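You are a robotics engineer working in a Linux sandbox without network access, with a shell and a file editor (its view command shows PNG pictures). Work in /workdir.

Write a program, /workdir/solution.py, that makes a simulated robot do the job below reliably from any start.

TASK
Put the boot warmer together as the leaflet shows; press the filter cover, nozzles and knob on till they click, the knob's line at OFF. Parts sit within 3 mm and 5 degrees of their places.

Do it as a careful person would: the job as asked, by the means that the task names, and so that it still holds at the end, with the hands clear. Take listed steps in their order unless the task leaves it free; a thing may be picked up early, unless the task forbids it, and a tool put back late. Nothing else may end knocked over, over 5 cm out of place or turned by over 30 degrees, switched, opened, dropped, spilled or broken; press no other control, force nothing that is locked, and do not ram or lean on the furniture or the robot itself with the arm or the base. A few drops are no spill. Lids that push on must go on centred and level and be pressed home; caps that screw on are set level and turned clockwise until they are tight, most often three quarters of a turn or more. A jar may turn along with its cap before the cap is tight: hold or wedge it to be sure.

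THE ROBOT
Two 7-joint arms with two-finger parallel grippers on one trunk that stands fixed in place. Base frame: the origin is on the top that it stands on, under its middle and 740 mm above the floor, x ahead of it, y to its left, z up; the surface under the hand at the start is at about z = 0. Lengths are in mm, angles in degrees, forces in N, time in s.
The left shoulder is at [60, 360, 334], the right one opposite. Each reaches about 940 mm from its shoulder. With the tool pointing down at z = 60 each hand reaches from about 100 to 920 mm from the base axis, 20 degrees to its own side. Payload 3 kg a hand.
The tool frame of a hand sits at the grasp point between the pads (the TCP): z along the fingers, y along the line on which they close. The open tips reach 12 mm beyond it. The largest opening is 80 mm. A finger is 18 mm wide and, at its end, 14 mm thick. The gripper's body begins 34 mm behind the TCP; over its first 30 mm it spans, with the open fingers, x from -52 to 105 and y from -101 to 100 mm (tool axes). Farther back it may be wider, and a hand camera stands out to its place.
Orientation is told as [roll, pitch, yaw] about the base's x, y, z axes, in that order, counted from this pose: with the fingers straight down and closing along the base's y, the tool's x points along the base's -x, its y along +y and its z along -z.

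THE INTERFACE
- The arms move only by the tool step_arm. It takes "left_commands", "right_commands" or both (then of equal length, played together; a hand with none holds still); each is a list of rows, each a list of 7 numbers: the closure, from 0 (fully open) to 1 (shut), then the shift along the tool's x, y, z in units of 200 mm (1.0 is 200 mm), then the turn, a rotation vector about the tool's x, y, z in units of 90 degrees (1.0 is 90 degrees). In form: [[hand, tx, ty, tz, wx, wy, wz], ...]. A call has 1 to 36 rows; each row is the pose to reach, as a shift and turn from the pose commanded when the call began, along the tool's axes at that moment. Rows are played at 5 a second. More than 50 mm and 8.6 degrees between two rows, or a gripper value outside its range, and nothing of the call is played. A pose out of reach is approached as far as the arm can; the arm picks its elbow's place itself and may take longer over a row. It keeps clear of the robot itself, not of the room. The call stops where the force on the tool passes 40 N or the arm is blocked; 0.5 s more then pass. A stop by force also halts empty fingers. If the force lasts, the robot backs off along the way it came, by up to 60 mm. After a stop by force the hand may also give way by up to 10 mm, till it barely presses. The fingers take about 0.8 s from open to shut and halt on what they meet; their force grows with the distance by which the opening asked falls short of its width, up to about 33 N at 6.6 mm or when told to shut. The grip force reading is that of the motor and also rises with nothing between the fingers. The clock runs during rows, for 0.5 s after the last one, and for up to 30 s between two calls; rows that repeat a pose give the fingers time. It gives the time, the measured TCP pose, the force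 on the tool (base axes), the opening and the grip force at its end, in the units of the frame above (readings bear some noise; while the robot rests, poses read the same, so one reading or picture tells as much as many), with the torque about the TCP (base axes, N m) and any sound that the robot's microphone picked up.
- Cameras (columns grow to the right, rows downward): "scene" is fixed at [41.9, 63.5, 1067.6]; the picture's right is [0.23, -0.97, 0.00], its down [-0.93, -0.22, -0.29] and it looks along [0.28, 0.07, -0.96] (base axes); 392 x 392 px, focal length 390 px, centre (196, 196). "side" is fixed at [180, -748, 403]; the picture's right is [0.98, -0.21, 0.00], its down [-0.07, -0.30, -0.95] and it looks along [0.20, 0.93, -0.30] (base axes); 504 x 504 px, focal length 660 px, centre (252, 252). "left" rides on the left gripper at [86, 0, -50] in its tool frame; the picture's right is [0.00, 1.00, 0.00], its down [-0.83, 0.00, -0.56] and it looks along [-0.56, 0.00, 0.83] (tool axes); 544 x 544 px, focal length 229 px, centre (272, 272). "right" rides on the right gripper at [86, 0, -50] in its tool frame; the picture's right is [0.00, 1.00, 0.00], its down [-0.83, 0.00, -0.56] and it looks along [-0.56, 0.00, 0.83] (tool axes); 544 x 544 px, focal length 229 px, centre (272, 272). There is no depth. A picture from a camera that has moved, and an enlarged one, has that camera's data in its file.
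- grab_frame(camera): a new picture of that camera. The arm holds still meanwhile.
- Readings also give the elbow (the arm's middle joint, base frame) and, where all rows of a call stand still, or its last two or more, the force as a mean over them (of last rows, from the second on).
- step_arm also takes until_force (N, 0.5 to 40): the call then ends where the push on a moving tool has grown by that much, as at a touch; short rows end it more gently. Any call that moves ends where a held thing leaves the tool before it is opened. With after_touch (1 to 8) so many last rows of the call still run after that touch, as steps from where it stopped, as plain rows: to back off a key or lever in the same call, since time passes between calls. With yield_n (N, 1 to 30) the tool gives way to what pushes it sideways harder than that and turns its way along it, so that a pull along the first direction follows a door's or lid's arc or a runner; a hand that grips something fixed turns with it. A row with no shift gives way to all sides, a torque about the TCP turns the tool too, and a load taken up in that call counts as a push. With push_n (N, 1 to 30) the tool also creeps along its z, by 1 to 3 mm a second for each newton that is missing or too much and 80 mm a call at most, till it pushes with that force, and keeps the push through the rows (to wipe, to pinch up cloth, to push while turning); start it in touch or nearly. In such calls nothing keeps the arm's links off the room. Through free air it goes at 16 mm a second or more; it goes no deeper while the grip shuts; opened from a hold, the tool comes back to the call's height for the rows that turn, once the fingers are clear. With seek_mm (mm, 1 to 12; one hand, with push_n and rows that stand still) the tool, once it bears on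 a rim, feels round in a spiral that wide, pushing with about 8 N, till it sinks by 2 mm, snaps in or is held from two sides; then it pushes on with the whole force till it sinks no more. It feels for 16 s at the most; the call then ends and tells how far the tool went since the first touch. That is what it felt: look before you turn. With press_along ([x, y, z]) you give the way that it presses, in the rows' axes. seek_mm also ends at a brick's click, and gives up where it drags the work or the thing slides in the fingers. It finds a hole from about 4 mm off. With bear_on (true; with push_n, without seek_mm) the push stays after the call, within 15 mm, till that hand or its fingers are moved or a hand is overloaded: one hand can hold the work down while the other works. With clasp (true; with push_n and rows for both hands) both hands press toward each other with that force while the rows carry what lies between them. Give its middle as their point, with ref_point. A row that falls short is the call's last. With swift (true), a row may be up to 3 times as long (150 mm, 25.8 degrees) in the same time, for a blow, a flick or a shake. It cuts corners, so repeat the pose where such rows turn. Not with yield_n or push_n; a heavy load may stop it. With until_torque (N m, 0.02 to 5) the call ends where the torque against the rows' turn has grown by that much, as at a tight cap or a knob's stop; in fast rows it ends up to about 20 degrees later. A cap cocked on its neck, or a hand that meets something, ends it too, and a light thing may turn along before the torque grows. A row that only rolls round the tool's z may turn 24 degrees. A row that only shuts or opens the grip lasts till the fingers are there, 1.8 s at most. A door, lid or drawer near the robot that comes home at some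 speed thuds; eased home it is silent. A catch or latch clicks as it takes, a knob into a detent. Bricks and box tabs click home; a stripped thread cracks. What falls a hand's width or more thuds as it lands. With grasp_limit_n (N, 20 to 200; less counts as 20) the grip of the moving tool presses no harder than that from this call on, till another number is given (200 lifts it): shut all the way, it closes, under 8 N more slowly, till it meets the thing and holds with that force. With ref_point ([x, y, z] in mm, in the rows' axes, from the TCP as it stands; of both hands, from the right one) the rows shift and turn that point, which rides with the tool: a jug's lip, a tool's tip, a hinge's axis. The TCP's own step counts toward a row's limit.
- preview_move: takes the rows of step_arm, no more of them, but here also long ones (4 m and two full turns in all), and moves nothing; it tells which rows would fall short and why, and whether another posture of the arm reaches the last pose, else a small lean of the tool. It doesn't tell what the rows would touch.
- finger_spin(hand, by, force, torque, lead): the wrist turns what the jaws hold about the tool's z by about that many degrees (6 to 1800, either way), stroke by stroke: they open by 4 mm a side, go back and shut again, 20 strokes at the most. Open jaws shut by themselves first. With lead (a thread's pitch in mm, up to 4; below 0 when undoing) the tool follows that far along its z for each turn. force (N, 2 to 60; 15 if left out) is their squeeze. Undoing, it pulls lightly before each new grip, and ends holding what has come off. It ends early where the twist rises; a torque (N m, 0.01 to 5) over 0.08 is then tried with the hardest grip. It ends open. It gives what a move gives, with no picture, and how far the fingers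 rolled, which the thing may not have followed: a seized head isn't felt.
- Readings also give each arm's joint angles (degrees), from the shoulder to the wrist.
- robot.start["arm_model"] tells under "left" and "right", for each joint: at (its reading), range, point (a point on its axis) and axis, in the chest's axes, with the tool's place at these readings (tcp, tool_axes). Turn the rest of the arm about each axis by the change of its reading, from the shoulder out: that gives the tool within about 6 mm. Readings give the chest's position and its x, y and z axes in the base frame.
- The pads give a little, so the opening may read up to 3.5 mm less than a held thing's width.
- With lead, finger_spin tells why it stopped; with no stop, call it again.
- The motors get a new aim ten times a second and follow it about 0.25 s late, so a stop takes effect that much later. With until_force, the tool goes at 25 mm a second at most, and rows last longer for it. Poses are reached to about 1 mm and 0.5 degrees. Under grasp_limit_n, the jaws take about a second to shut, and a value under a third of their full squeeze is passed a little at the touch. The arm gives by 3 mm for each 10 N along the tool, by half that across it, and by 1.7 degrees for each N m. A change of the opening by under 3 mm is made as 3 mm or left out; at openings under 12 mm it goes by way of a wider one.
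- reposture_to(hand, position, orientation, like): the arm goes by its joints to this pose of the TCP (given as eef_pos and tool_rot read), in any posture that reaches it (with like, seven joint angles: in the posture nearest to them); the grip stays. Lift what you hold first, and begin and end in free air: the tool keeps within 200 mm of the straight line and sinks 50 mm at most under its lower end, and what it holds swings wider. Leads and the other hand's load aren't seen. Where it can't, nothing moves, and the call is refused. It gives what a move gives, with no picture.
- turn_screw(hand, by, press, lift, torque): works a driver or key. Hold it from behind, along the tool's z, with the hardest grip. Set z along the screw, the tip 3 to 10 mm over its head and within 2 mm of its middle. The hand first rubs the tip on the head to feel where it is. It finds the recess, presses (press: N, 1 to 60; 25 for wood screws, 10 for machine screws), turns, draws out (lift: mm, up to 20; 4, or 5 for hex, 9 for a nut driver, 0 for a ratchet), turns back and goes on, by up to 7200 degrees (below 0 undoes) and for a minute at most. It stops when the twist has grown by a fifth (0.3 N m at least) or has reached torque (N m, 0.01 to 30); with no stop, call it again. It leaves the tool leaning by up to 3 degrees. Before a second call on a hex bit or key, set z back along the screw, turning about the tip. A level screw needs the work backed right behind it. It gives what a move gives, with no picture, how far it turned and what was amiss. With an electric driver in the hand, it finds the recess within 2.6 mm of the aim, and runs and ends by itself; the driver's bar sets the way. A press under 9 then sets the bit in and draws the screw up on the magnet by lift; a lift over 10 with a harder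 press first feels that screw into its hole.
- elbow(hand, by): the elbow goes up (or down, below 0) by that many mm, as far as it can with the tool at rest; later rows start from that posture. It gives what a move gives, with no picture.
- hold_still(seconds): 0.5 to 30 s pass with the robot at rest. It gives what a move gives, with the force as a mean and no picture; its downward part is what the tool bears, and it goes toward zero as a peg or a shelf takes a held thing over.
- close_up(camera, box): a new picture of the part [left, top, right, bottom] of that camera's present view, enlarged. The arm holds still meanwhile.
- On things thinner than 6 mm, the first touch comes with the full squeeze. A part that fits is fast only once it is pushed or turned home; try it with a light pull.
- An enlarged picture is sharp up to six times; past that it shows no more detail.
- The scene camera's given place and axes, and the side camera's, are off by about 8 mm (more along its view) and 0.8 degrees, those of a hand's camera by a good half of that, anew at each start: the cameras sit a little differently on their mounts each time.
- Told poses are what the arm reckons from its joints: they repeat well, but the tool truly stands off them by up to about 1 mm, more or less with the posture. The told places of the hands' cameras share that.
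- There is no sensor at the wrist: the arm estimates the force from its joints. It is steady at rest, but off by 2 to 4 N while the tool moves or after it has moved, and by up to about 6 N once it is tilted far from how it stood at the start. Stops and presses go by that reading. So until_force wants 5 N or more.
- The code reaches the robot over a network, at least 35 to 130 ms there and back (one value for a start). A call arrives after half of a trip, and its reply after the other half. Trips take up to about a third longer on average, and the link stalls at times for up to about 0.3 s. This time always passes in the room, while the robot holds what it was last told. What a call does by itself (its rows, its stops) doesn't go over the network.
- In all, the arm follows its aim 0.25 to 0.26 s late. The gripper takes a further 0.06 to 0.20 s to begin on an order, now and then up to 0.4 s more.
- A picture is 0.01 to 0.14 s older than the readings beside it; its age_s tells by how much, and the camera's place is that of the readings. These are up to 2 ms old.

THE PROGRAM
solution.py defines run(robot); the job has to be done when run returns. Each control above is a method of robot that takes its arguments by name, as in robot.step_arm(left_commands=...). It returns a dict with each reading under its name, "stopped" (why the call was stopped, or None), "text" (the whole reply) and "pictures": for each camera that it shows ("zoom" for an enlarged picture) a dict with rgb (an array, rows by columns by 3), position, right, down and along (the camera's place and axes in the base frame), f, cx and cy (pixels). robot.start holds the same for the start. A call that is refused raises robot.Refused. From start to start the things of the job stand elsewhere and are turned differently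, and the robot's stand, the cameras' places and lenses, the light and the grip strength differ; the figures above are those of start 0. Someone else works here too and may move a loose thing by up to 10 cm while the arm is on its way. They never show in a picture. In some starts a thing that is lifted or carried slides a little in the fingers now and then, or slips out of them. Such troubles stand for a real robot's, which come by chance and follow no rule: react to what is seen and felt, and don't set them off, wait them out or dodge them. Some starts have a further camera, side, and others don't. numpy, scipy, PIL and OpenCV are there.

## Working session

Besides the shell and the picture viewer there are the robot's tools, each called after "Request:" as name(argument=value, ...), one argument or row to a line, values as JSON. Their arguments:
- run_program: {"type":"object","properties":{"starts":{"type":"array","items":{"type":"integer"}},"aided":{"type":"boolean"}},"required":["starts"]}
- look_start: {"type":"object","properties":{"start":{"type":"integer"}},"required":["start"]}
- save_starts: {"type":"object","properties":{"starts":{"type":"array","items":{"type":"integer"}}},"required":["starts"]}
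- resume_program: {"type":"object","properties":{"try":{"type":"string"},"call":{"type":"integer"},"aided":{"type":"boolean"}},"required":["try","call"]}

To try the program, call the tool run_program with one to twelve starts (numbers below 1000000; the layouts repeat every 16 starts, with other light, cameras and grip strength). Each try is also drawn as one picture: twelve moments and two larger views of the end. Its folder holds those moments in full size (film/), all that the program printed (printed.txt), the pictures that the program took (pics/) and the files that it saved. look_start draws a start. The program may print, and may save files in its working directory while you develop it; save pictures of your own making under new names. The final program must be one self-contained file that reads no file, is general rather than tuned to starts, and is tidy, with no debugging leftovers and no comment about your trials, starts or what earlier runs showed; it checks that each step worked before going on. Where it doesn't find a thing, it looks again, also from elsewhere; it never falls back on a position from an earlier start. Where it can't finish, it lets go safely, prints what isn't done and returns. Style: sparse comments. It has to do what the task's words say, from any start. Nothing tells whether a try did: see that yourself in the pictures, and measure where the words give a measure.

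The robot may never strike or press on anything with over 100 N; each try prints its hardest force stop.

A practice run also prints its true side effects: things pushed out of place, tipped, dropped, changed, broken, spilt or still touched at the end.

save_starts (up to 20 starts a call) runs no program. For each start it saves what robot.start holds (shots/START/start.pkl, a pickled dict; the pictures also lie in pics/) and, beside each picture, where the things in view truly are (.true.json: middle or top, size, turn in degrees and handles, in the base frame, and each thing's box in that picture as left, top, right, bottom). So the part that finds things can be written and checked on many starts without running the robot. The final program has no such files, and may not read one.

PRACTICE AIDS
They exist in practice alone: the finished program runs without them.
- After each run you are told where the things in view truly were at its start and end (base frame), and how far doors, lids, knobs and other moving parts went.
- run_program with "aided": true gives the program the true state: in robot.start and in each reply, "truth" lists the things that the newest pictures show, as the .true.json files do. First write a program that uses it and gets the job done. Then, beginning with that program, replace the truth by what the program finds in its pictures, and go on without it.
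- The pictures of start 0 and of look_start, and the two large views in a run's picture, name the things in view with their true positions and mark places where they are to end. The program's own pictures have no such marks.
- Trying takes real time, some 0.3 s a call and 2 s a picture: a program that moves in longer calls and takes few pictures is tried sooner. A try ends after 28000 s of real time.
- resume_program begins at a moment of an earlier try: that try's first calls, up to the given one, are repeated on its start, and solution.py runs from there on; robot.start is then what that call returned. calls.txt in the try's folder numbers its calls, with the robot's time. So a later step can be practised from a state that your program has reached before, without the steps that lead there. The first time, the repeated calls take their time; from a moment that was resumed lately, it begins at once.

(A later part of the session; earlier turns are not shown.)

```bash
cd /workdir && cat src/g_task.py
```

```text
# ---------------------------------------------------------------- the job

ANY_SPIN = (0, 180, 25, -25, 155, -155, 60, -60, 120, -120)
# From the base's middle, for the left hand: the eye, the point looked at, and the tool's turns to choose from.
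VIEWPOINTS = [((-140, 370, 480), (-100, 290, 0), ANY_SPIN), ((-40, 560, 440), (-40, 370, 0), ANY_SPIN),
              ((90, 390, 480), (60, 300, 0), ANY_SPIN), ((70, 40, 450), (35, 12, 0), (0, 20, -20, 180)),
              ((-110, 90, 420), (-55, 27, 0), (70, 90, 50, 110, -70, -90))]
ENTERED = 8.0       # a part that stands less than this over its seat has found its way in
SEARCH_ORDER = (NOZZLE, FILTER, CARTRIDGE, KNOB, LONG_TUBE, COVER, SHORT_TUBE)


def shell_of(thing):
    return place(thing.T, np.vstack(thing.kind.pieces))


class Job:
    def __init__(self, robot):
        self.arms = Arms(robot)
        self.plan = self.arms.plan
        self.steps = leaflet_steps()
        self.way_out = None     # the hand that is down among the things, how far it has to rise, and to open
        self.way_back = None    # the transfer that would return the part in the hand
        self.handled = None     # the part that a hand last went for
        self.doubted = []       # places of things that seemed to have been moved

    def seat(self, step):
        return self.plan.base.T @ step.seat

    def fitted(self):
        return [step.part for step in self.steps if step.part]

    def tick_off(self, step, part):
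        step.part, part.fitted, part.T = part, True, self.seat(step)

    def move_base(self, T):
        self.plan.base.T = T
        for step in self.steps:
            if step.part:
                step.part.T = self.seat(step)

    # ------------------------------------------------------------ looking

    def look_round(self, middle, close=False):
        """Pictures from both hands all round the place; with close, enlarged ones of the base too."""
        views, zooms = [], []
        for hand, side in zip(HANDS, (1, -1)):
            for eye, target, spins in VIEWPOINTS:
                if self.arms.aim(hand, middle + np.multiply(eye, (1, side, 1)), middle + np.multiply(target, (1, side, 1)),
                                 side * np.array(spins)):
                    views.append(self.arms.picture(hand))
                    if close and eye[1] < 200:
                        zooms.append(self.arms.picture(hand, shell_of(self.plan.base)))
        return views, zooms

    def begin(self):
        arms, plan = self.arms, self.plan
        for hand in HANDS:
            arms.glide(hand, shifted(arms.tool(hand), 120 * Z))
        for hand in HANDS:
            arms.park(hand)
        plan.base = Chart([arms.picture("scene")]).find(BASE, usual_stances(BASE), 0.4)
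        for _ in range(3):
            if plan.base:
                views, zooms = self.look_round(plan.base.T[:3, 3], True)
                if calibrate(plan.base, zooms + views) > 0.5:
                    plan.home = plan.base.T
                    return self.take_stock(views, zooms)
            for camera in arms.cameras.values():
                camera.error = np.zeros(6)
            plan.base = Chart(self.look_round(400 * X)[0], plan.fixtures).find(BASE, usual_stances(BASE), 0.4)
        raise Trouble("the warmer's base can't be made out")

    def survey(self):
        """Finds everything anew."""
        arms, plan, base = self.arms, self.plan, self.plan.base
        for hand in HANDS:
            arms.park(hand)
        plan.unseen = plan.unseen + UNSEEN
        views, zooms = self.look_round(base.T[:3, 3], True)
        found = Chart(views, plan.fixtures).find(BASE, stances(BASE, range(-40, 41, 4), base.T[:3, :3]), 0.3)
        fits, before = [], base.T
        for T in [before] + ([found.T] if found else []):
            self.move_base(T)
            fits.append((settle_base(base, zooms, self.fitted(), (8, 8, 2))[0], base.T))
        share, T = max(fits, key=lambda fit: fit[0])
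        self.move_base(T if share > 0.4 else before)
        if share <= 0.4:
            raise Trouble("the warmer's base can't be made out")
        if gap_between(T, before)[0] > 10:
            plan.home = T
        self.take_stock(views, zooms)

    def take_stock(self, views, zooms):
        plan = self.plan
        chart, known = Chart(views, plan.fixtures), plan.loose() if plan.upset else []
        for thing in (plan.base, *self.fitted()):
            chart.add(thing)
        plan.things = chart.things
        step = next((step for step in self.steps if not step.part), None)
        if step and step.tried and (part := self.on_seat(step, zooms)):
            chart.add(part)
            if not step.clicks and (part.T - self.seat(step))[2, 3] < 2.5:
                self.tick_off(step, part)
        away = np.linalg.norm(GRID - plan.base.T[:3, 3], axis=-1)
        bias = -np.maximum(away - 350, 0) / 700
        chart.find(LEAFLET, usual_stances(LEAFLET), 0.05, bias)
        chart.find(BOARD, usual_stances(BOARD), 0.4, bias)
        for part in known:
            if part is not self.handled and chart.lacks(part.kind):
                chart.keep(part)

        def as_laid_out(kind):
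            return chart.find(kind, usual_stances(kind), 0.1, bias, self.confirm)

        def fallen(kind):
            part = next(filter(None, (self.inspect(kind, guesses) for guesses in chart.heaps(kind, bias)[:3])), None)
            if part:
                chart.add(part)
            return part

        for search, kind in itertools.product((fallen, as_laid_out) if plan.upset else (as_laid_out, fallen), SEARCH_ORDER):
            while chart.lacks(kind) and search(kind):
                pass
        plan.unseen = chart.clutter()
        plan.bare_table = GRID[::5, ::5][(chart.wood & grown(chart.table, -45) & (away < 480))[::5, ::5]]

    def on_seat(self, step, views):
        """The part that the views show on the step's seat, if any."""
        part = Thing(step.kind, self.seat(step))
        share, _ = adjust(part, in_views(all_edges, views, part, self.plan.things), slider(part), (1.5, 1.5, 2, 5), (8, 2, 1))
        return part if share > 0.55 and colour_share(part, views, self.plan.things) > 0.5 else None

    def close_look(self, part, eye, margin=6.0):
        """An enlarged picture of the part from the eye point, or None if no hand gets there."""
        for hand in sorted(HANDS, key=lambda h: abs(np.linalg.norm(part.middle - self.plan.chains[h].shoulder) - 450)):
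            if self.arms.aim(hand, eye, part.middle, ANY_SPIN):
                view = self.arms.picture(hand, shell_of(part), margin)
                if view.behind_robot(shell_of(part) - view.T[:3, 3]).mean() < 0.5:
                    return view
        return None

    def confirm(self, part, merit):
        """Takes a close look at a part that is doubtful or has to be turned a certain way."""
        if merit > 1.1 and part.upright and part.kind is not KNOB:
            return True
        view = self.close_look(part, part.middle * (1, 1, 0) + 380 * Z)
        if not view:
            return merit > 0.9
        share, _ = settle(part, [view], self.plan.things)
        if part.kind is KNOB:
            return knob_line(part, view)
        if not part.upright:
            which_way_up(part, [view], self.plan.things)
        return share + merit / 2 > 0.9

    def inspect(self, kind, guesses):
        """Looks from three sides at what may be a fallen part; returns the part if it is one."""
        part, things = Thing(kind, guesses[0]), self.plan.things
        eyes = part.middle * (1, 1, 0) + turn(Z, np.array([180, 60, 300, 120, 240, 0])) @ (240, 0, 370)
        eyes[:, 0] = eyes[:, 0].clip(100)
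        shell = place(part.T, kind.shell)
        eyes = sorted(eyes, key=lambda eye: covered(eye, shell - eye, solids_of(things), -2, 1).mean() > 0.4)
        views = list(itertools.islice(filter(None, (self.close_look(part, eye, 18) for eye in eyes)), 3))
        if not views or settle_tumbled(part, guesses, views, things) < 0.5 or colour_share(part, views, things) < 0.3:
            return None
        if kind is KNOB and part.upright and not any(knob_line(part, view) for view in views):
            return None
        self.plan.upset = True
        return part

    def watch(self, hand):
        """Makes sure that the things which the hand's camera shows near it have not been moved."""
        plan, view = self.plan, self.arms.picture(hand)
        for thing in (plan.base, *plan.loose()):
            near = room(self.arms.tool(hand)[None, None, :3, 3], thing.solids, 140.0)[0] < FAR
            if near and all(np.linalg.norm(thing.middle - place_) > 10 for place_ in self.doubted):
                before = thing.T
                share, sought = (settle_base if thing is plan.base else settle)(thing, [view], plan.things)
                thing.T = before
                if share < 0.3 and sought > 40:
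                    self.doubted.append(thing.middle)
                    raise Trouble(f"the {thing.kind.name} seems to have been moved")

    def find_base(self, hand):
        plan, before = self.plan, self.plan.base.T
        share, sought = settle_base(plan.base, [self.arms.picture(hand)], plan.things)
        if share < 0.42 or sought < 40:
            plan.base.T = before
            raise Trouble("the base is not where it was")
        self.move_base(plan.base.T)

    # ------------------------------------------------------------ handling

    def grasp(self, part, option):
        """Comes down on the part and shuts the jaws on it."""
        arms, plan, hand, grasp = self.arms, self.plan, option.hand, option.grasp
        arms.park(other_hand(hand))
        arms.jaws(hand, grasp.gap)
        plan.shunned.append((hand, part.T @ grasp.T))
        arms.travel(hand, option.q_above)
        plan.shunned.pop()
        arms.go(hand, shifted(part.T @ grasp.T, STAND_OFF * Z))
        self.watch(hand)
        if part.kind is COLLAR:
            seat = np.linalg.inv(plan.base.T) @ part.T
            self.find_base(hand)
            part.T = plan.base.T @ seat
        else:
            view, before = arms.picture(hand, shell_of(part), 20), part.T
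            if settle(part, [view], plan.things)[0] < 0.4:
                part.T = before
                raise Trouble(f"the {part.kind.name} is not where it was")
            if part.kind is KNOB and part.upright:
                knob_line(part, view)
        T = part.T @ grasp.T
        plan.shunned.append((hand, T))
        arms.go(hand, shifted(T, (STAND_OFF - 10) * Z), rest=0)
        self.way_out = hand, STAND_OFF, grasp.gap
        arms.go(hand, T, 10, 1, until_force=10)
        arms.jaws(hand, 0, grasp_limit_n=20 if part.kind in (FILTER, COLLAR) else 200)
        if not -4 - 22 * part.kind.soft < arms.gap(hand) - grasp.width < 2:
            raise Trouble(f"no hold on the {part.kind.name}")
        plan.shunned.pop()
        T = arms.tool(hand)
        part.T = shifted(part.T, -T[:3, 1] * (T[:3, 1] @ (part.middle - T[:3, 3])))
        arms.hold(hand, part)

    def sight_hold(self, view=None):
        """Measures how the part sits in the hand; False if that stays doubtful."""
        arms, part, hand = self.arms, self.arms.held, self.arms.holder
        view, before = view or arms.picture(hand, shell_of(part), 40), part.T
        share = settle_held(part, arms.tool(hand), arms.gap(hand), view, self.plan.things)
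        if share < 0.3:
            part.T = before
        elif part.kind is KNOB and part.upright:
            knob_line(part, view)
        arms.hold(hand, part)
        return share > 0.5

    def check_hold(self, view=None):
        if not self.sight_hold(view):
            raise Trouble(f"the {self.arms.held.kind.name} can't be made out in the hand")

    def back_out(self):
        hand, rise, gap = self.way_out
        if not self.arms.held:
            self.arms.jaws(hand, gap)
        self.arms.glide(hand, shifted(self.arms.tool(hand), rise * Z), 15, 1)
        self.way_out = None

    def let_go(self):
        self.arms.held = None
        self.back_out()

    def carry_over(self, transfer, rise):
        """Takes the held part through free air to this far over its goal."""
        arms, put = self.arms, transfer.put
        T = shifted(transfer.goal @ transfer.spin @ np.linalg.inv(arms.grip), rise * Z)
        q, arrived = self.plan.chains[put.hand].solve(T, [put.q_above])
        arms.travel(put.hand, q[0] if arrived[0] else put.q_above)

    def bring(self, transfer, rise, spins):
        """Carries the part over its goal, with a new plan whenever it has swung round in the fingers."""
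        arms, part = self.arms, transfer.part
        for leg in range(4):
            if gap_between(transfer.put.grasp.T @ arms.grip, transfer.spin)[1] > 7:
                transfer = self.plan.onward(part, transfer.pick, arms.grip, transfer.goal, rise, spins, transfer.tip)
                if not transfer:
                    break
            elif leg:
                return transfer
            self.carry_over(transfer, rise)
            self.check_hold()
        raise Trouble(f"the {part.kind.name} has swung round in the fingers")

    def carry_to(self, T, rise, **options):
        self.arms.go(self.arms.holder, shifted(T @ np.linalg.inv(self.arms.grip), rise * Z), **options)

    def sight_seat(self, step, views):
        """The step's seat as these views show it: on the base, or for a nozzle on its tube."""
        plan, seat = self.plan, self.seat(step)
        host = plan.base
        if step.kind is NOZZLE:
            host = min((t for t in self.fitted() if t.kind in TUBES), key=lambda t: np.linalg.norm((t.T - seat)[:2, 3]))
        before = host.T
        share, _ = (settle_base(host, views, plan.things, (1.5, 1.5, 0.3)) if host is plan.base
                    else settle(host, views, plan.things, 4))
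        seen, host.T = host.T @ np.linalg.inv(before) @ seat, before
        return seen if share > 0.4 else seat

    def line_up(self, step, spin):
        """Brings the held part just over its seat; returns the seat as the hand's camera sees it."""
        arms, hand, part = self.arms, self.arms.holder, self.arms.held
        self.carry_to(self.seat(step) @ spin, step.depth + HOVER - 8)
        self.find_base(hand)
        self.carry_to(self.seat(step) @ spin, step.depth + 9)
        mouth = place(self.seat(step), ring(32, step.depth))
        views = [arms.picture(hand, np.vstack([mouth, shell_of(part)])), arms.picture(hand)]
        self.check_hold(views[0])
        seat = self.sight_seat(step, views) @ spin
        self.carry_to(seat, step.depth + 4)
        if np.linalg.norm((part.T - seat)[:2, 3]) > 0.5:
            self.carry_to(seat, step.depth + 2)
        return seat

    def push_home(self, step, seat):
        """Lowers the held part on to its seat and presses it; returns how far above its place it stays."""
        arms, hand, part = self.arms, self.arms.holder, self.arms.held

        def height():
            return part.T[2, 3] - seat[2, 3]

        arms.clicked = False
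        arms.glide(hand, shifted(seat @ np.linalg.inv(arms.grip), -5 * Z), 3, until_force=8)
        if height() > ENTERED:
            arms.bear_down(hand, 10, seek_mm=3)
        if part.kind is not KNOB and (-7 if step.clicks else 2) < height() < max(step.depth - 4, ENTERED):
            arms.bear_down(hand, 29 if step.clicks else 15)
        if arms.clicked:
            return 0.0
        self.check_hold()
        return height()

    def fit(self, step, transfer):
        arms, part, hand, rise = self.arms, transfer.part, transfer.pick.hand, step.depth + HOVER
        for _ in range(3):
            seat = self.line_up(step, transfer.spin)
            self.way_out, step.tried = (hand, rise, transfer.pick.grasp.gap), True
            height = self.push_home(step, seat)
            if height < ENTERED:
                break
            self.back_out()
        else:
            raise Trouble(f"the {part.kind.name} does not go in")
        self.let_go()
        part.T = shifted(seat, height * Z)
        if not arms.clicked:
            seen = self.look_at_seat(part, seat, hand)
            if step.clicks or max(height, seen) > 3:
                self.press(step, part, seat, hand)
        self.tick_off(step, part)

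    def look_at_seat(self, part, seat, hand):
        """Makes sure that the part has stayed on its seat, the right way round; returns how high it seems to stand."""
        view = self.arms.picture(hand, shell_of(part), 20)
        share, _ = adjust(part, in_views(all_edges, [view], part, self.plan.things), slider(part), (1, 1, 1, 4), (6, 2, 1))
        if share < 0.3:
            raise Trouble(f"the {part.kind.name} does not sit in its place")
        if part.kind is KNOB and knob_line(part, view) and gap_between(part.T, seat)[1] > 3:
            raise Trouble("the knob's line is not at OFF")
        return part.T[2, 3] - seat[2, 3]

    def press(self, step, part, seat, hand):
        """Presses the part home with the fingertips, which can't turn it as the pads may."""
        arms = self.arms
        arms.jaws(hand, 6)
        T = arms.tool(hand)
        lowest = place(T, (9 * np.clip(-20 * T[2, 0], -1, 1), 0, 12))[0]
        home = shifted(T, seat[:3, 3] + part.kind.height * Z - lowest)
        arms.go(hand, shifted(home, (ENTERED + 5) * Z))
        self.way_out = hand, HOVER + ENTERED, 6
        arms.glide(hand, shifted(home, -5 * Z), 3, until_force=8)
        arms.bear_down(hand, 29 if step.clicks else 12)
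        if step.clicks and not arms.clicked:
            arms.glide(hand, shifted(arms.tool(hand), -12 * Z), 1)
        height = (arms.tool(hand) - home)[2, 3]
        self.let_go()
        if not (arms.clicked if step.clicks else height < 3):
            raise Trouble(f"the {part.kind.name} does not go home")

    def put_down(self, transfer):
        arms, part, hand = self.arms, self.arms.held, transfer.put.hand
        goal = transfer.goal @ transfer.spin
        self.carry_to(goal, 20, stride=15)
        self.way_out = hand, STAND_OFF, transfer.pick.grasp.gap
        arms.glide(hand, shifted(goal @ np.linalg.inv(arms.grip), -8 * Z), 3, until_force=6)
        part.T = shifted(goal, (part.T - goal)[:3, 3] * (1, 1, 0))
        self.let_go()

    def slide(self, transfer):
        arms, plan, collar, hand = self.arms, self.plan, transfer.part, transfer.pick.hand
        before = collar.T[:3, 3]
        shift = (transfer.goal[:3, 3] - before) * (1, 1, 0)
        goal = shifted(arms.tool(hand), shift + 3 * unit(shift))
        for _ in range(12):
            if (transfer.goal - collar.T)[:3, 3] @ unit(shift) > 3:
                arms.glide(hand, goal, 3, 2, until_force=25)
        self.move_base(dragged(plan.base.T, before, collar.T[:3, 3] - before))
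        self.let_go()
        self.find_base(hand)

    def rake(self, transfer, part, shift):
        """Pushes the part along the table with the foot of the held tube, and looks where it has got to."""
        arms, hand = self.arms, self.arms.holder
        self.watch(hand)
        self.way_out = hand, STAND_OFF, transfer.pick.grasp.gap
        self.carry_to(transfer.goal @ transfer.spin, 0, stride=5, until_force=10)
        part.T = shifted(part.T, shift)
        arms.glide(hand, shifted(arms.tool(hand), shift), 3, 2, until_force=12)
        arms.glide(hand, shifted(arms.tool(hand), -8 * unit(shift)), 8)
        self.free_hands()
        self.survey()

    def advance(self, step):
        """Makes one move toward the step: of its part, or of something in the way."""
        arms, seat = self.arms, self.seat(step)
        transfer = self.plan.next_transfer(step, seat) if self.plan.loose(step.kind) else None
        if not transfer:
            self.plan.shunned.clear()
            raise Trouble(f"no {step.kind.name} can be found and reached")
        part = self.handled = transfer.part
        tumbled = part.tumbled
        self.grasp(part, transfer.pick)
        if part.kind is COLLAR:
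            return self.slide(transfer)
        self.way_back = Transfer(part, part.T, transfer.pick, transfer.pick, 0)
        self.back_out()
        sure = self.sight_hold()
        if part.upright and (not sure or gap_between(np.linalg.inv(arms.grip), transfer.pick.grasp.T)[0] > 10):
            self.put_down(self.way_back)
        elif transfer.goal is seat:
            self.fit(step, self.bring(transfer, step.depth + HOVER, step.kind.spins))
        elif transfer.stroke:
            self.rake(self.bring(transfer, STAND_OFF, 24), *transfer.stroke)
        else:
            self.put_down(self.bring(transfer, STAND_OFF, 24))
            if tumbled:
                self.survey()

    def free_hands(self):
        """Backs out of whatever the hand was at, and sets down what it holds."""
        arms = self.arms
        if arms.held and arms.held.kind is COLLAR:
            arms.held = None
        if self.way_out:
            self.back_out()
        if arms.held:
            transfer = self.plan.put_away(arms.held, self.way_back.pick, arms.grip) or self.way_back
            self.plan.shunned.append((arms.holder, transfer.goal @ transfer.put.grasp.T))
            self.carry_over(transfer, STAND_OFF)
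            self.sight_hold()
            self.put_down(transfer)
            self.plan.shunned.pop()

    def complete(self, step):
        """Works at the step till it is done; after any trouble it looks at everything again."""
        troubles, unsure = 0, False
        for _ in range(30):
            try:
                if unsure:
                    self.free_hands()
                    self.survey()
                else:
                    self.advance(step)
                unsure = False
            except Trouble as trouble:
                troubles, unsure = troubles + 1, True
                if troubles > 6:
                    raise
                print(f"{trouble}; looking again")
            if step.part:
                return
        raise Trouble(f"the {step.kind.name} can't be brought to its place")

    def withdraw(self):
        for _ in range(3):
            try:
                self.free_hands()
                for hand in HANDS:
                    self.arms.park(hand)
                return
            except Trouble as trouble:
                print(f"the hands are not clear yet: {trouble}")

    def run(self):
        try:
            self.begin()
            for step in self.steps:
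                self.complete(step)
        except Trouble as trouble:
            print(f"stopped: {trouble}")
            print("not fitted: " + ", ".join(step.kind.name for step in self.steps if not step.part))
        self.withdraw()


def run(robot):
    Job(robot).run()
```

```bash
cd /workdir && cat src/f_robot.py; sed -n 1,330p src/e_vision.py
```

```text
# ---------------------------------------------------------------- the robot's controls

class Trouble(Exception):
    """A step did not go as planned."""


class Refusal(Trouble):
    """A move could not be made."""


class Arms:
    def __init__(self, robot):
        self.robot, self.reading = robot, dict(robot.start)
        self.plan = Planner(robot.start)
        self.closure = dict.fromkeys(HANDS, 0.0)
        pictures = robot.start["pictures"]
        self.cameras = {hand: Camera(np.linalg.inv(self.tool(hand)) @ told_pose(pictures[hand])) for hand in HANDS}
        self.cameras["scene"] = Camera()
        self.full = {hand: pictures[hand] for hand in HANDS}
        self.held = self.holder = self.grip = None      # the part in a hand, that hand, and its pose in the tool's frame
        self.clicked = False

    def call(self, control, **arguments):
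        try:
            reply = getattr(self.robot, control)(**arguments)
        except self.robot.Refused as refusal:
            raise Refusal(f"{control} was refused: {refusal}") from None
        self.reading.update(reply)
        self.clicked |= "snap" in str(reply.get("heard"))
        for hand in HANDS:
            self.plan.q[hand] = np.array(self.reading[hand + "_joint angles"], float)
        if self.held and (self.gap(self.holder) < 10 or "left the tool" in str(reply.get("stopped"))):
            lost, self.held, self.plan.upset = self.held, None, True
            lost.T = shifted(lost.T, -lost.T[2, 3] * Z)
            raise Trouble(f"the {lost.kind.name} has slipped out of the hand")
        if self.held:
            self.held.T = self.tool(self.holder) @ self.grip
        return reply

    def hold(self, hand, part):
        """Notes that the part, as it now stands, goes with the hand."""
        self.held, self.holder, self.grip = part, hand, np.linalg.inv(self.tool(hand)) @ part.T

    def tool(self, hand):
        R = Rotation.from_euler("xyz", self.reading[hand + "_tool_rot"], degrees=True).as_matrix()
        return pose(self.reading[hand + "_eef_pos"], R @ TOOL_DOWN)

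    def gap(self, hand):
        return self.reading[hand + "_finger_gap"]

    def rows(self, hand, goal, stride=30.0, rest=0):
        T = self.tool(hand)
        shift = (goal[:3, 3] - T[:3, 3]) @ T[:3, :3]
        spin = Rotation.from_matrix(T[:3, :3].T @ goal[:3, :3]).as_rotvec(degrees=True)
        count = int(np.clip(np.ceil(max(np.linalg.norm(shift) / stride, np.linalg.norm(spin) / 6)), 1, 36 - rest))
        parts = np.minimum(np.arange(1, count + rest + 1) / count, 1)
        return {hand + "_commands": [[self.closure[hand], *map(float, np.r_[shift / 200, spin / 90] * k)] for k in parts]}

    def glide(self, hand, goal, stride=30.0, rest=0, **options):
        """Moves the tool along a straight line."""
        return self.call("step_arm", **self.rows(hand, goal, stride, rest), **options)

    def go(self, hand, goal, stride=30.0, rest=2, **options):
        """A glide that has to arrive."""
        reply = self.glide(hand, goal, stride, rest, **options)
        distance, angle = gap_between(self.tool(hand), goal)
        if reply["stopped"] or distance > 4 or angle > 3:
            raise Trouble(f"the {hand} hand did not arrive: {reply['stopped'] or 'it fell short'}")

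    def jaws(self, hand, gap, **options):
        self.closure[hand] = float(np.clip(1 - gap / 80, 0, 1))
        return self.glide(hand, self.tool(hand), rest=2, **options)

    def bear_down(self, hand, force, **options):
        """Pushes straight down with the force."""
        T = self.tool(hand)
        self.glide(hand, T, rest=8, push_n=force, press_along=(-Z @ T[:3, :3]).tolist(), **options)

    def swing(self, hand, q):
        """Moves the arm by its joints to a posture near by; False if it ends in another."""
        T = self.plan.chains[hand].forward(q)
        orientation = Rotation.from_matrix(T[:3, :3] @ TOOL_DOWN).as_euler("xyz", degrees=True)
        reply = self.call("reposture_to", hand=hand, position=T[:3, 3].tolist(), orientation=orientation.tolist(),
                          like=q.tolist())
        if reply["stopped"]:
            raise Trouble(f"the {hand} arm was stopped on its way: {reply['stopped']}")
        return not self.astray(hand, q)

    def astray(self, hand, q):
        chain = self.plan.chains[hand]
        return np.linalg.norm((chain.spheres(self.plan.q[hand]) - chain.spheres(q))[chain.link > 2], axis=1).max() > 25

    def travel(self, hand, goal):
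        """Takes the arm through free air to the posture."""
        for stride in (35, 30, 22, 15):
            route = Router(self.plan, hand, goal, self.gap(hand), self.held, self.grip).route()
            if route is None:
                break
            stops = [q for a, b in zip(route, route[1:])
                     for q in np.linspace(a, b, 2 + int(abs(a - b).max() / stride))[1:]]
            with contextlib.suppress(Refusal):
                if all(self.swing(hand, q) for q in stops):
                    return
        raise Refusal(f"no clear way for the {hand} arm")

    def park(self, hand):
        if self.astray(hand, PARKED[hand]):
            self.travel(hand, PARKED[hand])

    def screens(self, hand):
        own = [solid.at(self.tool(hand)) for solid in fingers(self.gap(hand)) + PALM[:2]] if hand in HANDS else []
        balls = [(ball, radius) for h, chain in self.plan.chains.items()
                 for ball, radius, link in zip(chain.spheres(self.plan.q[h]), chain.radii, chain.link)
                 if h != hand or link < 6]
        return own, np.array([(*ball, radius) for ball, radius in balls])

    def picture(self, hand, points=None, margin=6.0):
        """A picture of the hand's camera; with points, an enlarged one of the part that shows them."""
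        camera, screens = self.cameras[hand], self.screens(hand)
        if points is None:
            return View(self.call("grab_frame", camera=hand)["pictures"][hand], camera, *screens).balance()
        whole = View(self.full[hand], camera, *screens)
        whole.told = self.tool(hand) @ camera.mount
        pixels = np.clip(whole.project(points), 0, whole.size)
        low, high = pixels.min(0), pixels.max(0)
        half = np.clip((high - low).max() / 2 + margin, whole.size.min() / 12, whole.size.min() / 2)
        middle = np.clip((low + high) / 2, half, whole.size - half)
        box = np.r_[middle - half, middle + half].tolist()
        return View(self.call("close_up", camera=hand, box=box)["pictures"]["zoom"], camera, *screens)

    def aim(self, hand, eye, target, spins):
        """Brings the hand's camera to the eye point or near it, facing the target; False if it can't."""
        mount, shoulder = self.cameras[hand].mount, self.plan.chains[hand].shoulder
        gaze = mount[:3, :3] @ turn(X, 15) @ Z
        own = unit(Y - gaze * gaze[1])
        inward = unit((shoulder - eye) * (1, 1, 0)) * np.sign(np.linalg.norm((shoulder - eye)[:2]) - 400)
        poses, handicaps = [], []
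        for shift, (rank, spin) in itertools.product((0, 60, 130, 200), enumerate(spins)):
            at = eye + shift * inward
            ahead, across = unit(target - at), turn(Z, spin) @ Y
            across = unit(across - ahead * (across @ ahead))
            R = np.array([across, np.cross(ahead, across), ahead]).T @ np.array([own, np.cross(gaze, own), gaze])
            poses.append(pose(at - R @ mount[:3, 3], R))
            handicaps.append(shift / 15 + 0.4 * rank)
        q = self.plan.reach(hand, np.array(poses), handicaps)
        if q is None:
            return False
        self.park(other_hand(hand))
        try:
            self.travel(hand, q)
        except Refusal:
            return False
        self.call("hold_still", seconds=0.5)
        return True


# ---------------------------------------------------------------- pictures

# Log ratios of red and of blue to green, and log brightness, all against the table's wood; then their spreads.
PALETTE = {"wood": [(0.0, 0.0, -0.1, 0.035, 0.045, 0.35), (-0.035, 0.07, 0.2, 0.03, 0.04, 0.17)],
           "brown": [(0.16, -0.03, -0.5, 0.045, 0.09, 0.25), (0.2, -0.13, -0.9, 0.05, 0.09, 0.3)],
           "white": [(-0.12, 0.22, 0.1, 0.04, 0.06, 0.38)],
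           "dark": [(-0.175, 0.325, -0.8, 0.035, 0.04, 0.5), (-0.07, 0.18, -1.5, 0.08, 0.11, 0.45)],
           "orange": [(0.43, -0.46, -0.55, 0.09, 0.2, 0.45)], "red": [(0.7, 0.13, -0.35, 0.24, 0.14, 0.55)],
           "blue": [(-0.64, 0.84, -0.45, 0.13, 0.13, 0.6)], "teal": [(-0.85, 0.27, -0.35, 0.2, 0.09, 0.6)],
           "yellow": [(0.1, -0.75, -0.1, 0.07, 0.3, 0.4)]}
LABEL = {name: number for number, name in enumerate([*PALETTE, "hidden"])}


class Camera:
    def __init__(self, mount=None):
        self.mount = mount          # its told pose in the tool's frame
        self.error = np.zeros(6)    # how it truly sits: a shift in mm and a turn in degrees
        self.wood = np.array([0.19, -0.29, 4.8])


def nudge(offset):
    return pose(offset[:3], Rotation.from_rotvec(offset[3:], degrees=True).as_matrix())


def told_pose(picture):
    axes = np.array([picture["right"], picture["down"], picture["along"]]).T
    return pose(picture["position"], Rotation.from_matrix(axes).as_matrix())


def sample(image, pixels):
    grid = (pixels - 0.5).astype(np.float32).reshape(len(pixels), -1, 2)
    values = cv2.remap(image, grid, None, cv2.INTER_LINEAR, borderMode=cv2.BORDER_REPLICATE)
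    return values.reshape(pixels.shape[:-1] + image.shape[2:])


class View:
    """A picture, with the camera that took it and the robot's own solids and spheres as they stood."""

    def __init__(self, picture, camera, hand=(), arms=np.zeros((0, 4))):
        self.rgb, self.camera, self.hand, self.arms = np.asarray(picture["rgb"]), camera, hand, arms
        self.told, self.f = told_pose(picture), picture["f"]
        self.centre = np.array([picture["cx"], picture["cy"]])
        self.size = np.array(self.rgb.shape[1::-1])

    @property
    def T(self):
        return self.told @ nudge(self.camera.error)

    def project(self, points):
        T = self.T
        p = (points - T[:3, 3]) @ T[:3, :3]
        return self.centre + self.f * p[..., :2] / np.maximum(p[..., 2:], 1.0)

    def rays(self, pixels):
        T = self.T
        return (pixels - self.centre) / self.f @ T[:3, :2].T + T[:3, 2]

    def coarse_rays(self):
        axes = [(np.arange(n // 4) + 0.5) * n / (n // 4) for n in self.size]
        return self.rays(np.stack(np.meshgrid(*axes), -1))

    def behind_robot(self, rays):
        eye = self.T[:3, 3]
        near = np.linalg.norm(self.arms[:, :3] - eye, axis=1) < self.arms[:, 3] + 10
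        centres, radii = self.arms[~near, :3] - eye, self.arms[~near, 3]
        along = unit(rays) @ centres.T
        hidden = ((along > 0) & ((centres ** 2).sum(1) - along ** 2 < radii ** 2)).any(-1)
        return hidden | covered(eye, rays, self.hand, 1.5)

    def shows(self, points, solids, margin=4.0):
        """Which of the points are in the picture, with neither the robot nor the solids before them."""
        eye, pixels = self.T[:3, 3], self.project(points)
        inside = ((pixels > margin) & (pixels < self.size - margin)).all(-1) & ((points - eye) @ self.T[:3, 2] > 15)
        return inside & ~covered(eye, points - eye, [*solids, *self.hand], 1.5, 1.0)

    def logs(self):
        return np.log(np.float32(self.rgb) + 10)

    def tones(self):
        r, g, b = np.moveaxis(np.log(cv2.GaussianBlur(np.float32(self.rgb), (0, 0), 0.7) + 3), -1, 0)
        return np.stack([r - g, b - g, (r + g + b) / 3], -1)

    def balance(self):
        """Learns from this picture how its camera shows the table."""
        tones = self.tones()[::3, ::3].reshape(-1, 3)
        tones = tones[(abs(tones[:, :2] - (0.19, -0.3)) < 0.19).all(1)]
        warmth = tones[:, 0] - tones[:, 1]
        near = warmth > 0.3
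        if near.sum() > self.size.prod() / 150:
            near &= warmth >= np.percentile(warmth[near], 60)
            for _ in range(3):
                self.camera.wood = np.median(tones[near], 0)
                near = np.linalg.norm(tones[:, :2] - self.camera.wood[:2], axis=1) < 0.08
        return self

    def shares(self):
        """How well each pixel fits each colour of the palette, as shares of 255."""
        tones = self.tones() - np.float32(self.camera.wood)
        fits = [sum((1 + (((tones - shade[:3]) / shade[3:]) ** 2).sum(-1) / 8) ** -5.5 / shade[3:].prod() ** 0.5
                    for shade in np.float32(shades)) for shades in PALETTE.values()]
        total = sum(fits)
        return np.array([np.uint8(255 * fit / total + 0.5) for fit in fits])

    def share(self, colour):
        return self.shares[LABEL[colour]] / np.float32(255)

    def over_grid(self, image, z, outside):
        """What an image of this view has for each cell of the grid at this height, and how deep in the view that lies."""
        T, scale = self.T, len(image) / self.size[1]
        lens = np.array([[scale * self.f, 0, scale * self.centre[0] - 0.5], [0, scale * self.f, scale * self.centre[1] - 0.5], Z])
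        plane = lens @ T[:3, :3].T @ np.array([CELL * X, CELL * Y, GRID[0, 0] + z * Z - T[:3, 3]]).T
        layer = cv2.warpPerspective(image, plane, GRID.shape[1::-1], borderValue=outside,
                                    flags=cv2.INTER_NEAREST | cv2.WARP_INVERSE_MAP)
        rows, columns = np.ogrid[:len(layer), :layer.shape[1]]
        depth = plane[2, 0] * columns + plane[2, 1] * rows + plane[2, 2]
        layer[depth < 20] = outside
        return layer, depth

    def enlarged(self, mask):
        return cv2.resize(np.float32(mask), tuple(map(int, self.size))) > 0.3

    def labels(self):
        return np.uint8(np.where(self.enlarged(self.behind_robot(self.coarse_rays())), LABEL["hidden"], self.shares.argmax(0)))


def covered(eye, rays, solids, grow=0.0, within=np.inf):
    hit = np.zeros(rays.shape[:-1], bool)
    for solid in solids:
        hit |= solid.entry(eye, rays, grow) < within
    return hit


def solids_of(things, *but):
    return [solid for thing in things if thing not in but for solid in thing.solids]


# ---------------------------------------------------------------- fitting shapes to edges

class Edges:
    """Points on a thing's edges in its own frame, and how clearly a view shows an edge along the line across each."""

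    def __init__(self, view, T, points, normals, reach):
        self.view, self.points, self.normals = view, points, normals
        self.pixels = view.project(place(T, points))
        self.scale = view.f / ((place(T, points) - view.T[:3, 3]) @ view.T[:3, 2])
        span = np.clip(reach * self.scale.mean(), 2, 250)
        self.step = np.clip(span / 20, 0.45, 3)
        self.offsets = self.step * np.arange(-int(span / self.step) - 4, int(span / self.step) + 5)

    def rise(self, image, blur=2.0):
        """By how much the image steps up along each line."""
        lines = self.pixels[:, None] + self.offsets[:, None] * self.normals[:, None]
        aside = max(1.2, self.step) * self.normals[:, None, ::-1] * (1, -1)
        values = np.mean([sample(image, lines + side * aside) for side in (-1, 0, 1)], 0)
        return 2.5 * blur * gaussian_filter1d(values, blur, axis=1, order=1, mode="nearest")

    def rate(self, clarity):
        """Takes the clearest place on each line for the edge."""
        self.clarity = clarity
        values = clarity * (1 - 0.3 * (self.offsets / self.offsets[-1]) ** 2)
        rows, best = np.arange(len(values)), values[:, 1:-1].argmax(1) + 1
        a, b, c = (values[rows, best + k] for k in (-1, 0, 1))
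        self.shifts = self.offsets[best] + self.step * np.clip(0.5 * (a - c) / np.minimum(a - 2 * b + c, -1e-9), -1, 1)
        self.found = (b >= a) & (b >= c) & (b > 0.15)
        return self

    def moved(self, T):
        """How far along its line each point lies, in pixels, with the thing at T."""
        return ((self.view.project(place(T, self.points)) - self.pixels) * self.normals).sum(1)

    def misses(self, T, slack):
        """How far the points lie off the edges found, in units of the slack (mm) and the picture's own blur."""
        return ((self.moved(T) - self.shifts) / np.hypot(slack * self.scale, 0.35))[self.found]

    def support(self, moved):
        columns = np.clip(np.int32((moved - self.offsets[0]) / self.step + 0.5), 0, len(self.offsets) - 1)
        return self.clarity[np.arange(len(self.points)), columns].sum(-1)


def outline(view, pieces, T, count):
    """Points spread along the outline of the convex pieces, and its outward normals in the picture."""
    hulls, points, normals = [], [], []
    for piece in pieces:
        pixels = view.project(place(T, piece))
        order = cv2.convexHull(np.float32(pixels), clockwise=False, returnPoints=False).ravel()
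        hulls.append(np.float32(pixels[order]))
        sides = np.roll(pixels[order], -1, 0) - pixels[order]
        lengths = np.r_[0, np.linalg.norm(sides, axis=1).cumsum()]
        spacing = max(lengths[-1] / count, 2.0) if len(hulls) == 1 else spacing
        side, part = np.divmod(np.interp(np.arange(spacing / 2, lengths[-1], spacing), lengths, np.arange(len(lengths))), 1)
        side = side.astype(int)
        start, end = piece[order][side], np.roll(piece[order], -1, 0)[side]
        points.append(start + part[:, None] * (end - start))
        normals.append(unit(sides[side][:, ::-1] * (1, -1)))
    owner = np.repeat(np.arange(len(pieces)), [len(p) for p in points])
    points, normals = np.vstack(points), np.vstack(normals)
    beyond = view.project(place(T, points)) + 1.5 * normals
    free = np.array([all(k == own or cv2.pointPolygonTest(hull, tuple(pixel), False) < 0 for k, hull in enumerate(hulls))
                     for own, pixel in zip(owner, beyond)], bool)
    return points[free], normals[free]


def outline_edges(view, thing, solids, reach):
    """Looks within reach (mm) of the thing's expected outline for edges, most of all where its colour ends."""
    T, kind = thing.T, thing.kind
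    points, normals = outline(view, kind.pieces, T, 140 if kind.size.max() > 90 else 70)
    keep = view.shows(place(T, points), solids)
    if keep.any():
        edges = Edges(view, T, points[keep], normals[keep], reach)
        contrast = np.linalg.norm(edges.rise(view.logs), axis=2)
        fading = -edges.rise(view.share(kind.colour), max(3.0, 0.8 * edges.scale.mean() / edges.step))
        yield edges.rate(contrast / (contrast + 0.15) * (0.4 + 0.6 * np.clip(1.5 * fading, -0.4, 1)))


def edges_along(view, T, points, ways, faces, reach):
    """Lines across a curve on a face of the thing at T, each pointing the given way."""
    pixels, inward, onward = (view.project(place(T, points + 0.1 * way)) for way in (0, ways, np.cross(faces, ways)))
    normals = unit((onward - pixels)[:, ::-1] * (1, -1))
    return Edges(view, T, points, normals * np.sign(((inward - pixels) * normals).sum(1))[:, None], reach)


def shown_marks(view, T, marks, solids):
    """Of each mark on a thing at T: the image that it shows in, and its points, ways and normals that are in sight."""
    for colour, points, ways, faces in marks:
        facing = (unit(view.T[:3, 3] - place(T, points)) * (faces @ T[:3, :3].T)).sum(1) > 0.04
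        keep = facing & view.shows(place(T, points), solids)
        if keep.any():
            yield view.share(colour) if colour else view.logs.mean(2), points[keep], ways[keep], faces[keep]


def mark_edges(view, thing, solids, reach):
    """Looks within reach (mm) for the rims and bands that the thing shows inside its outline."""
    for image, *mark in shown_marks(view, thing.T, thing.kind.marks, solids):
        edges = edges_along(view, thing.T, *mark, reach)
        rise = edges.rise(image).clip(0)
        yield edges.rate(rise / (rise + 0.2))


def all_edges(view, thing, solids, reach):
    return [*outline_edges(view, thing, solids, reach), *mark_edges(view, thing, solids, reach)]


def held_edges(view, part, solids, reach):
    """All edges of a part in the air; of a tube also the far opening, where the view goes through the bore."""
    yield from all_edges(view, part, solids, reach)
    out, eye = ring(1, 0, 96), place(np.linalg.inv(part.T), view.T[:3, 3])[0]
    at_top = BORE * out + (eye - BORE * out) * part.kind.height / max(eye[2], 1)
    out = out[np.linalg.norm(at_top[:, :2], axis=1) < BORE - 2]
    if part.kind in TUBES and len(out) > 30:
        edges = edges_along(view, part.T, BORE * out, out, Z, reach)
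        rise = abs(edges.rise(view.logs.mean(2)))
        yield edges.rate(rise / (rise + 0.2))


def search(thing, edges, move, leeway):
    """The offsets at which the edges together show most clearly."""
    slopes = []
    for step in 1e-3 * np.diag(leeway):
        move(step)
        slopes.append([e.moved(thing.T) / 1e-3 for e in edges])
    random, best = np.random.default_rng(0), np.zeros((1, len(leeway)))
    for count, spread in ((5000, 0.6), (1500, 0.12), (1000, 0.04)):
        trials = np.vstack([best, best[random.integers(len(best), size=count)] + random.normal(0, spread, (count, len(leeway)))])
        support = sum(e.support(trials @ np.array(slope)) for e, slope in zip(edges, zip(*slopes)))
        best = trials[np.argsort(-support / (1 + 0.05 * (trials ** 2).sum(1)))[:25]]
    return best[0] * leeway


def adjust(thing, measure, move, leeway, reaches, before=0.0):
    """Fits the offsets that `move` applies to the edges that `measure` finds, in ever narrower searches.

    Returns the share of the edge points that agree, and how many were sought."""
    leeway, offsets = np.array(leeway, float), np.zeros(len(leeway))
    move(offsets)
    for stage, reach in enumerate(reaches):
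        edges, slack = measure(reach), max(reach / 4, 0.2)
        if not edges:
            return 0.0, 0

        def misses(offsets):
            move(offsets)
            return np.concatenate([e.misses(thing.T, slack) for e in edges])

        if stage == 0 and len(leeway) < 6:
            offsets = search(thing, edges, move, leeway)
        else:
            now = misses(offsets)
            slopes = np.array([misses(offsets + step) - now for step in 1e-3 * np.diag(leeway)]).T / 1e-3
            step, pull = np.zeros(len(leeway)), 9.0
            for _ in range(8):
                weighted = slopes.T / (1 + (now + slopes @ step) ** 2)
                step = -np.linalg.solve(weighted @ slopes + pull * np.eye(len(step)),
                                        weighted @ now + pull * (before + offsets) / leeway)
            offsets = offsets + step * leeway
        move(offsets)
    sought = sum(len(e.points) for e in edges)
    return sum((abs(e.misses(thing.T, 0.22)) < 2.2).sum() for e in edges) / sought, sought


def slider(thing):
    """Moves the thing by offsets in x, y, its turn about z, and z."""
    start, middle = thing.T, thing.middle

    def move(offsets):
        x, y, spin, z = np.r_[offsets, 0, 0][:4]
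        thing.T = pose(middle + (x, y, z), turn(Z, spin)) @ shifted(start, -middle)
    return move


def in_views(find, views, thing, things):
    solids = solids_of(things, thing)
    return lambda reach: [edges for view in views for edges in find(view, thing, solids, reach)]


def settle(thing, views, things, reach=8.0):
    """Fits the place of a resting thing to its edges."""
    leeway = [0.7 * reach, 0.7 * reach, 8][:2 if thing.kind.round and abs(thing.T[2, 2]) > 0.9 else 3]
    return adjust(thing, in_views(all_edges, views, thing, things), slider(thing), leeway, (1.5 * reach, 2, 1.2, 0.8))


def settle_base(base, views, things, leeway=(5, 5, 1.5)):
    """Fits the base's place to its own edges and to those of the parts on it."""
    seats = [(t.kind, np.linalg.inv(base.T) @ t.T) for t in things if t.fitted]
    others = [t for t in things if not t.fitted and t.kind is not BASE]

    def measure(reach):
        riders = [Thing(kind, base.T @ seat) for kind, seat in seats]
```

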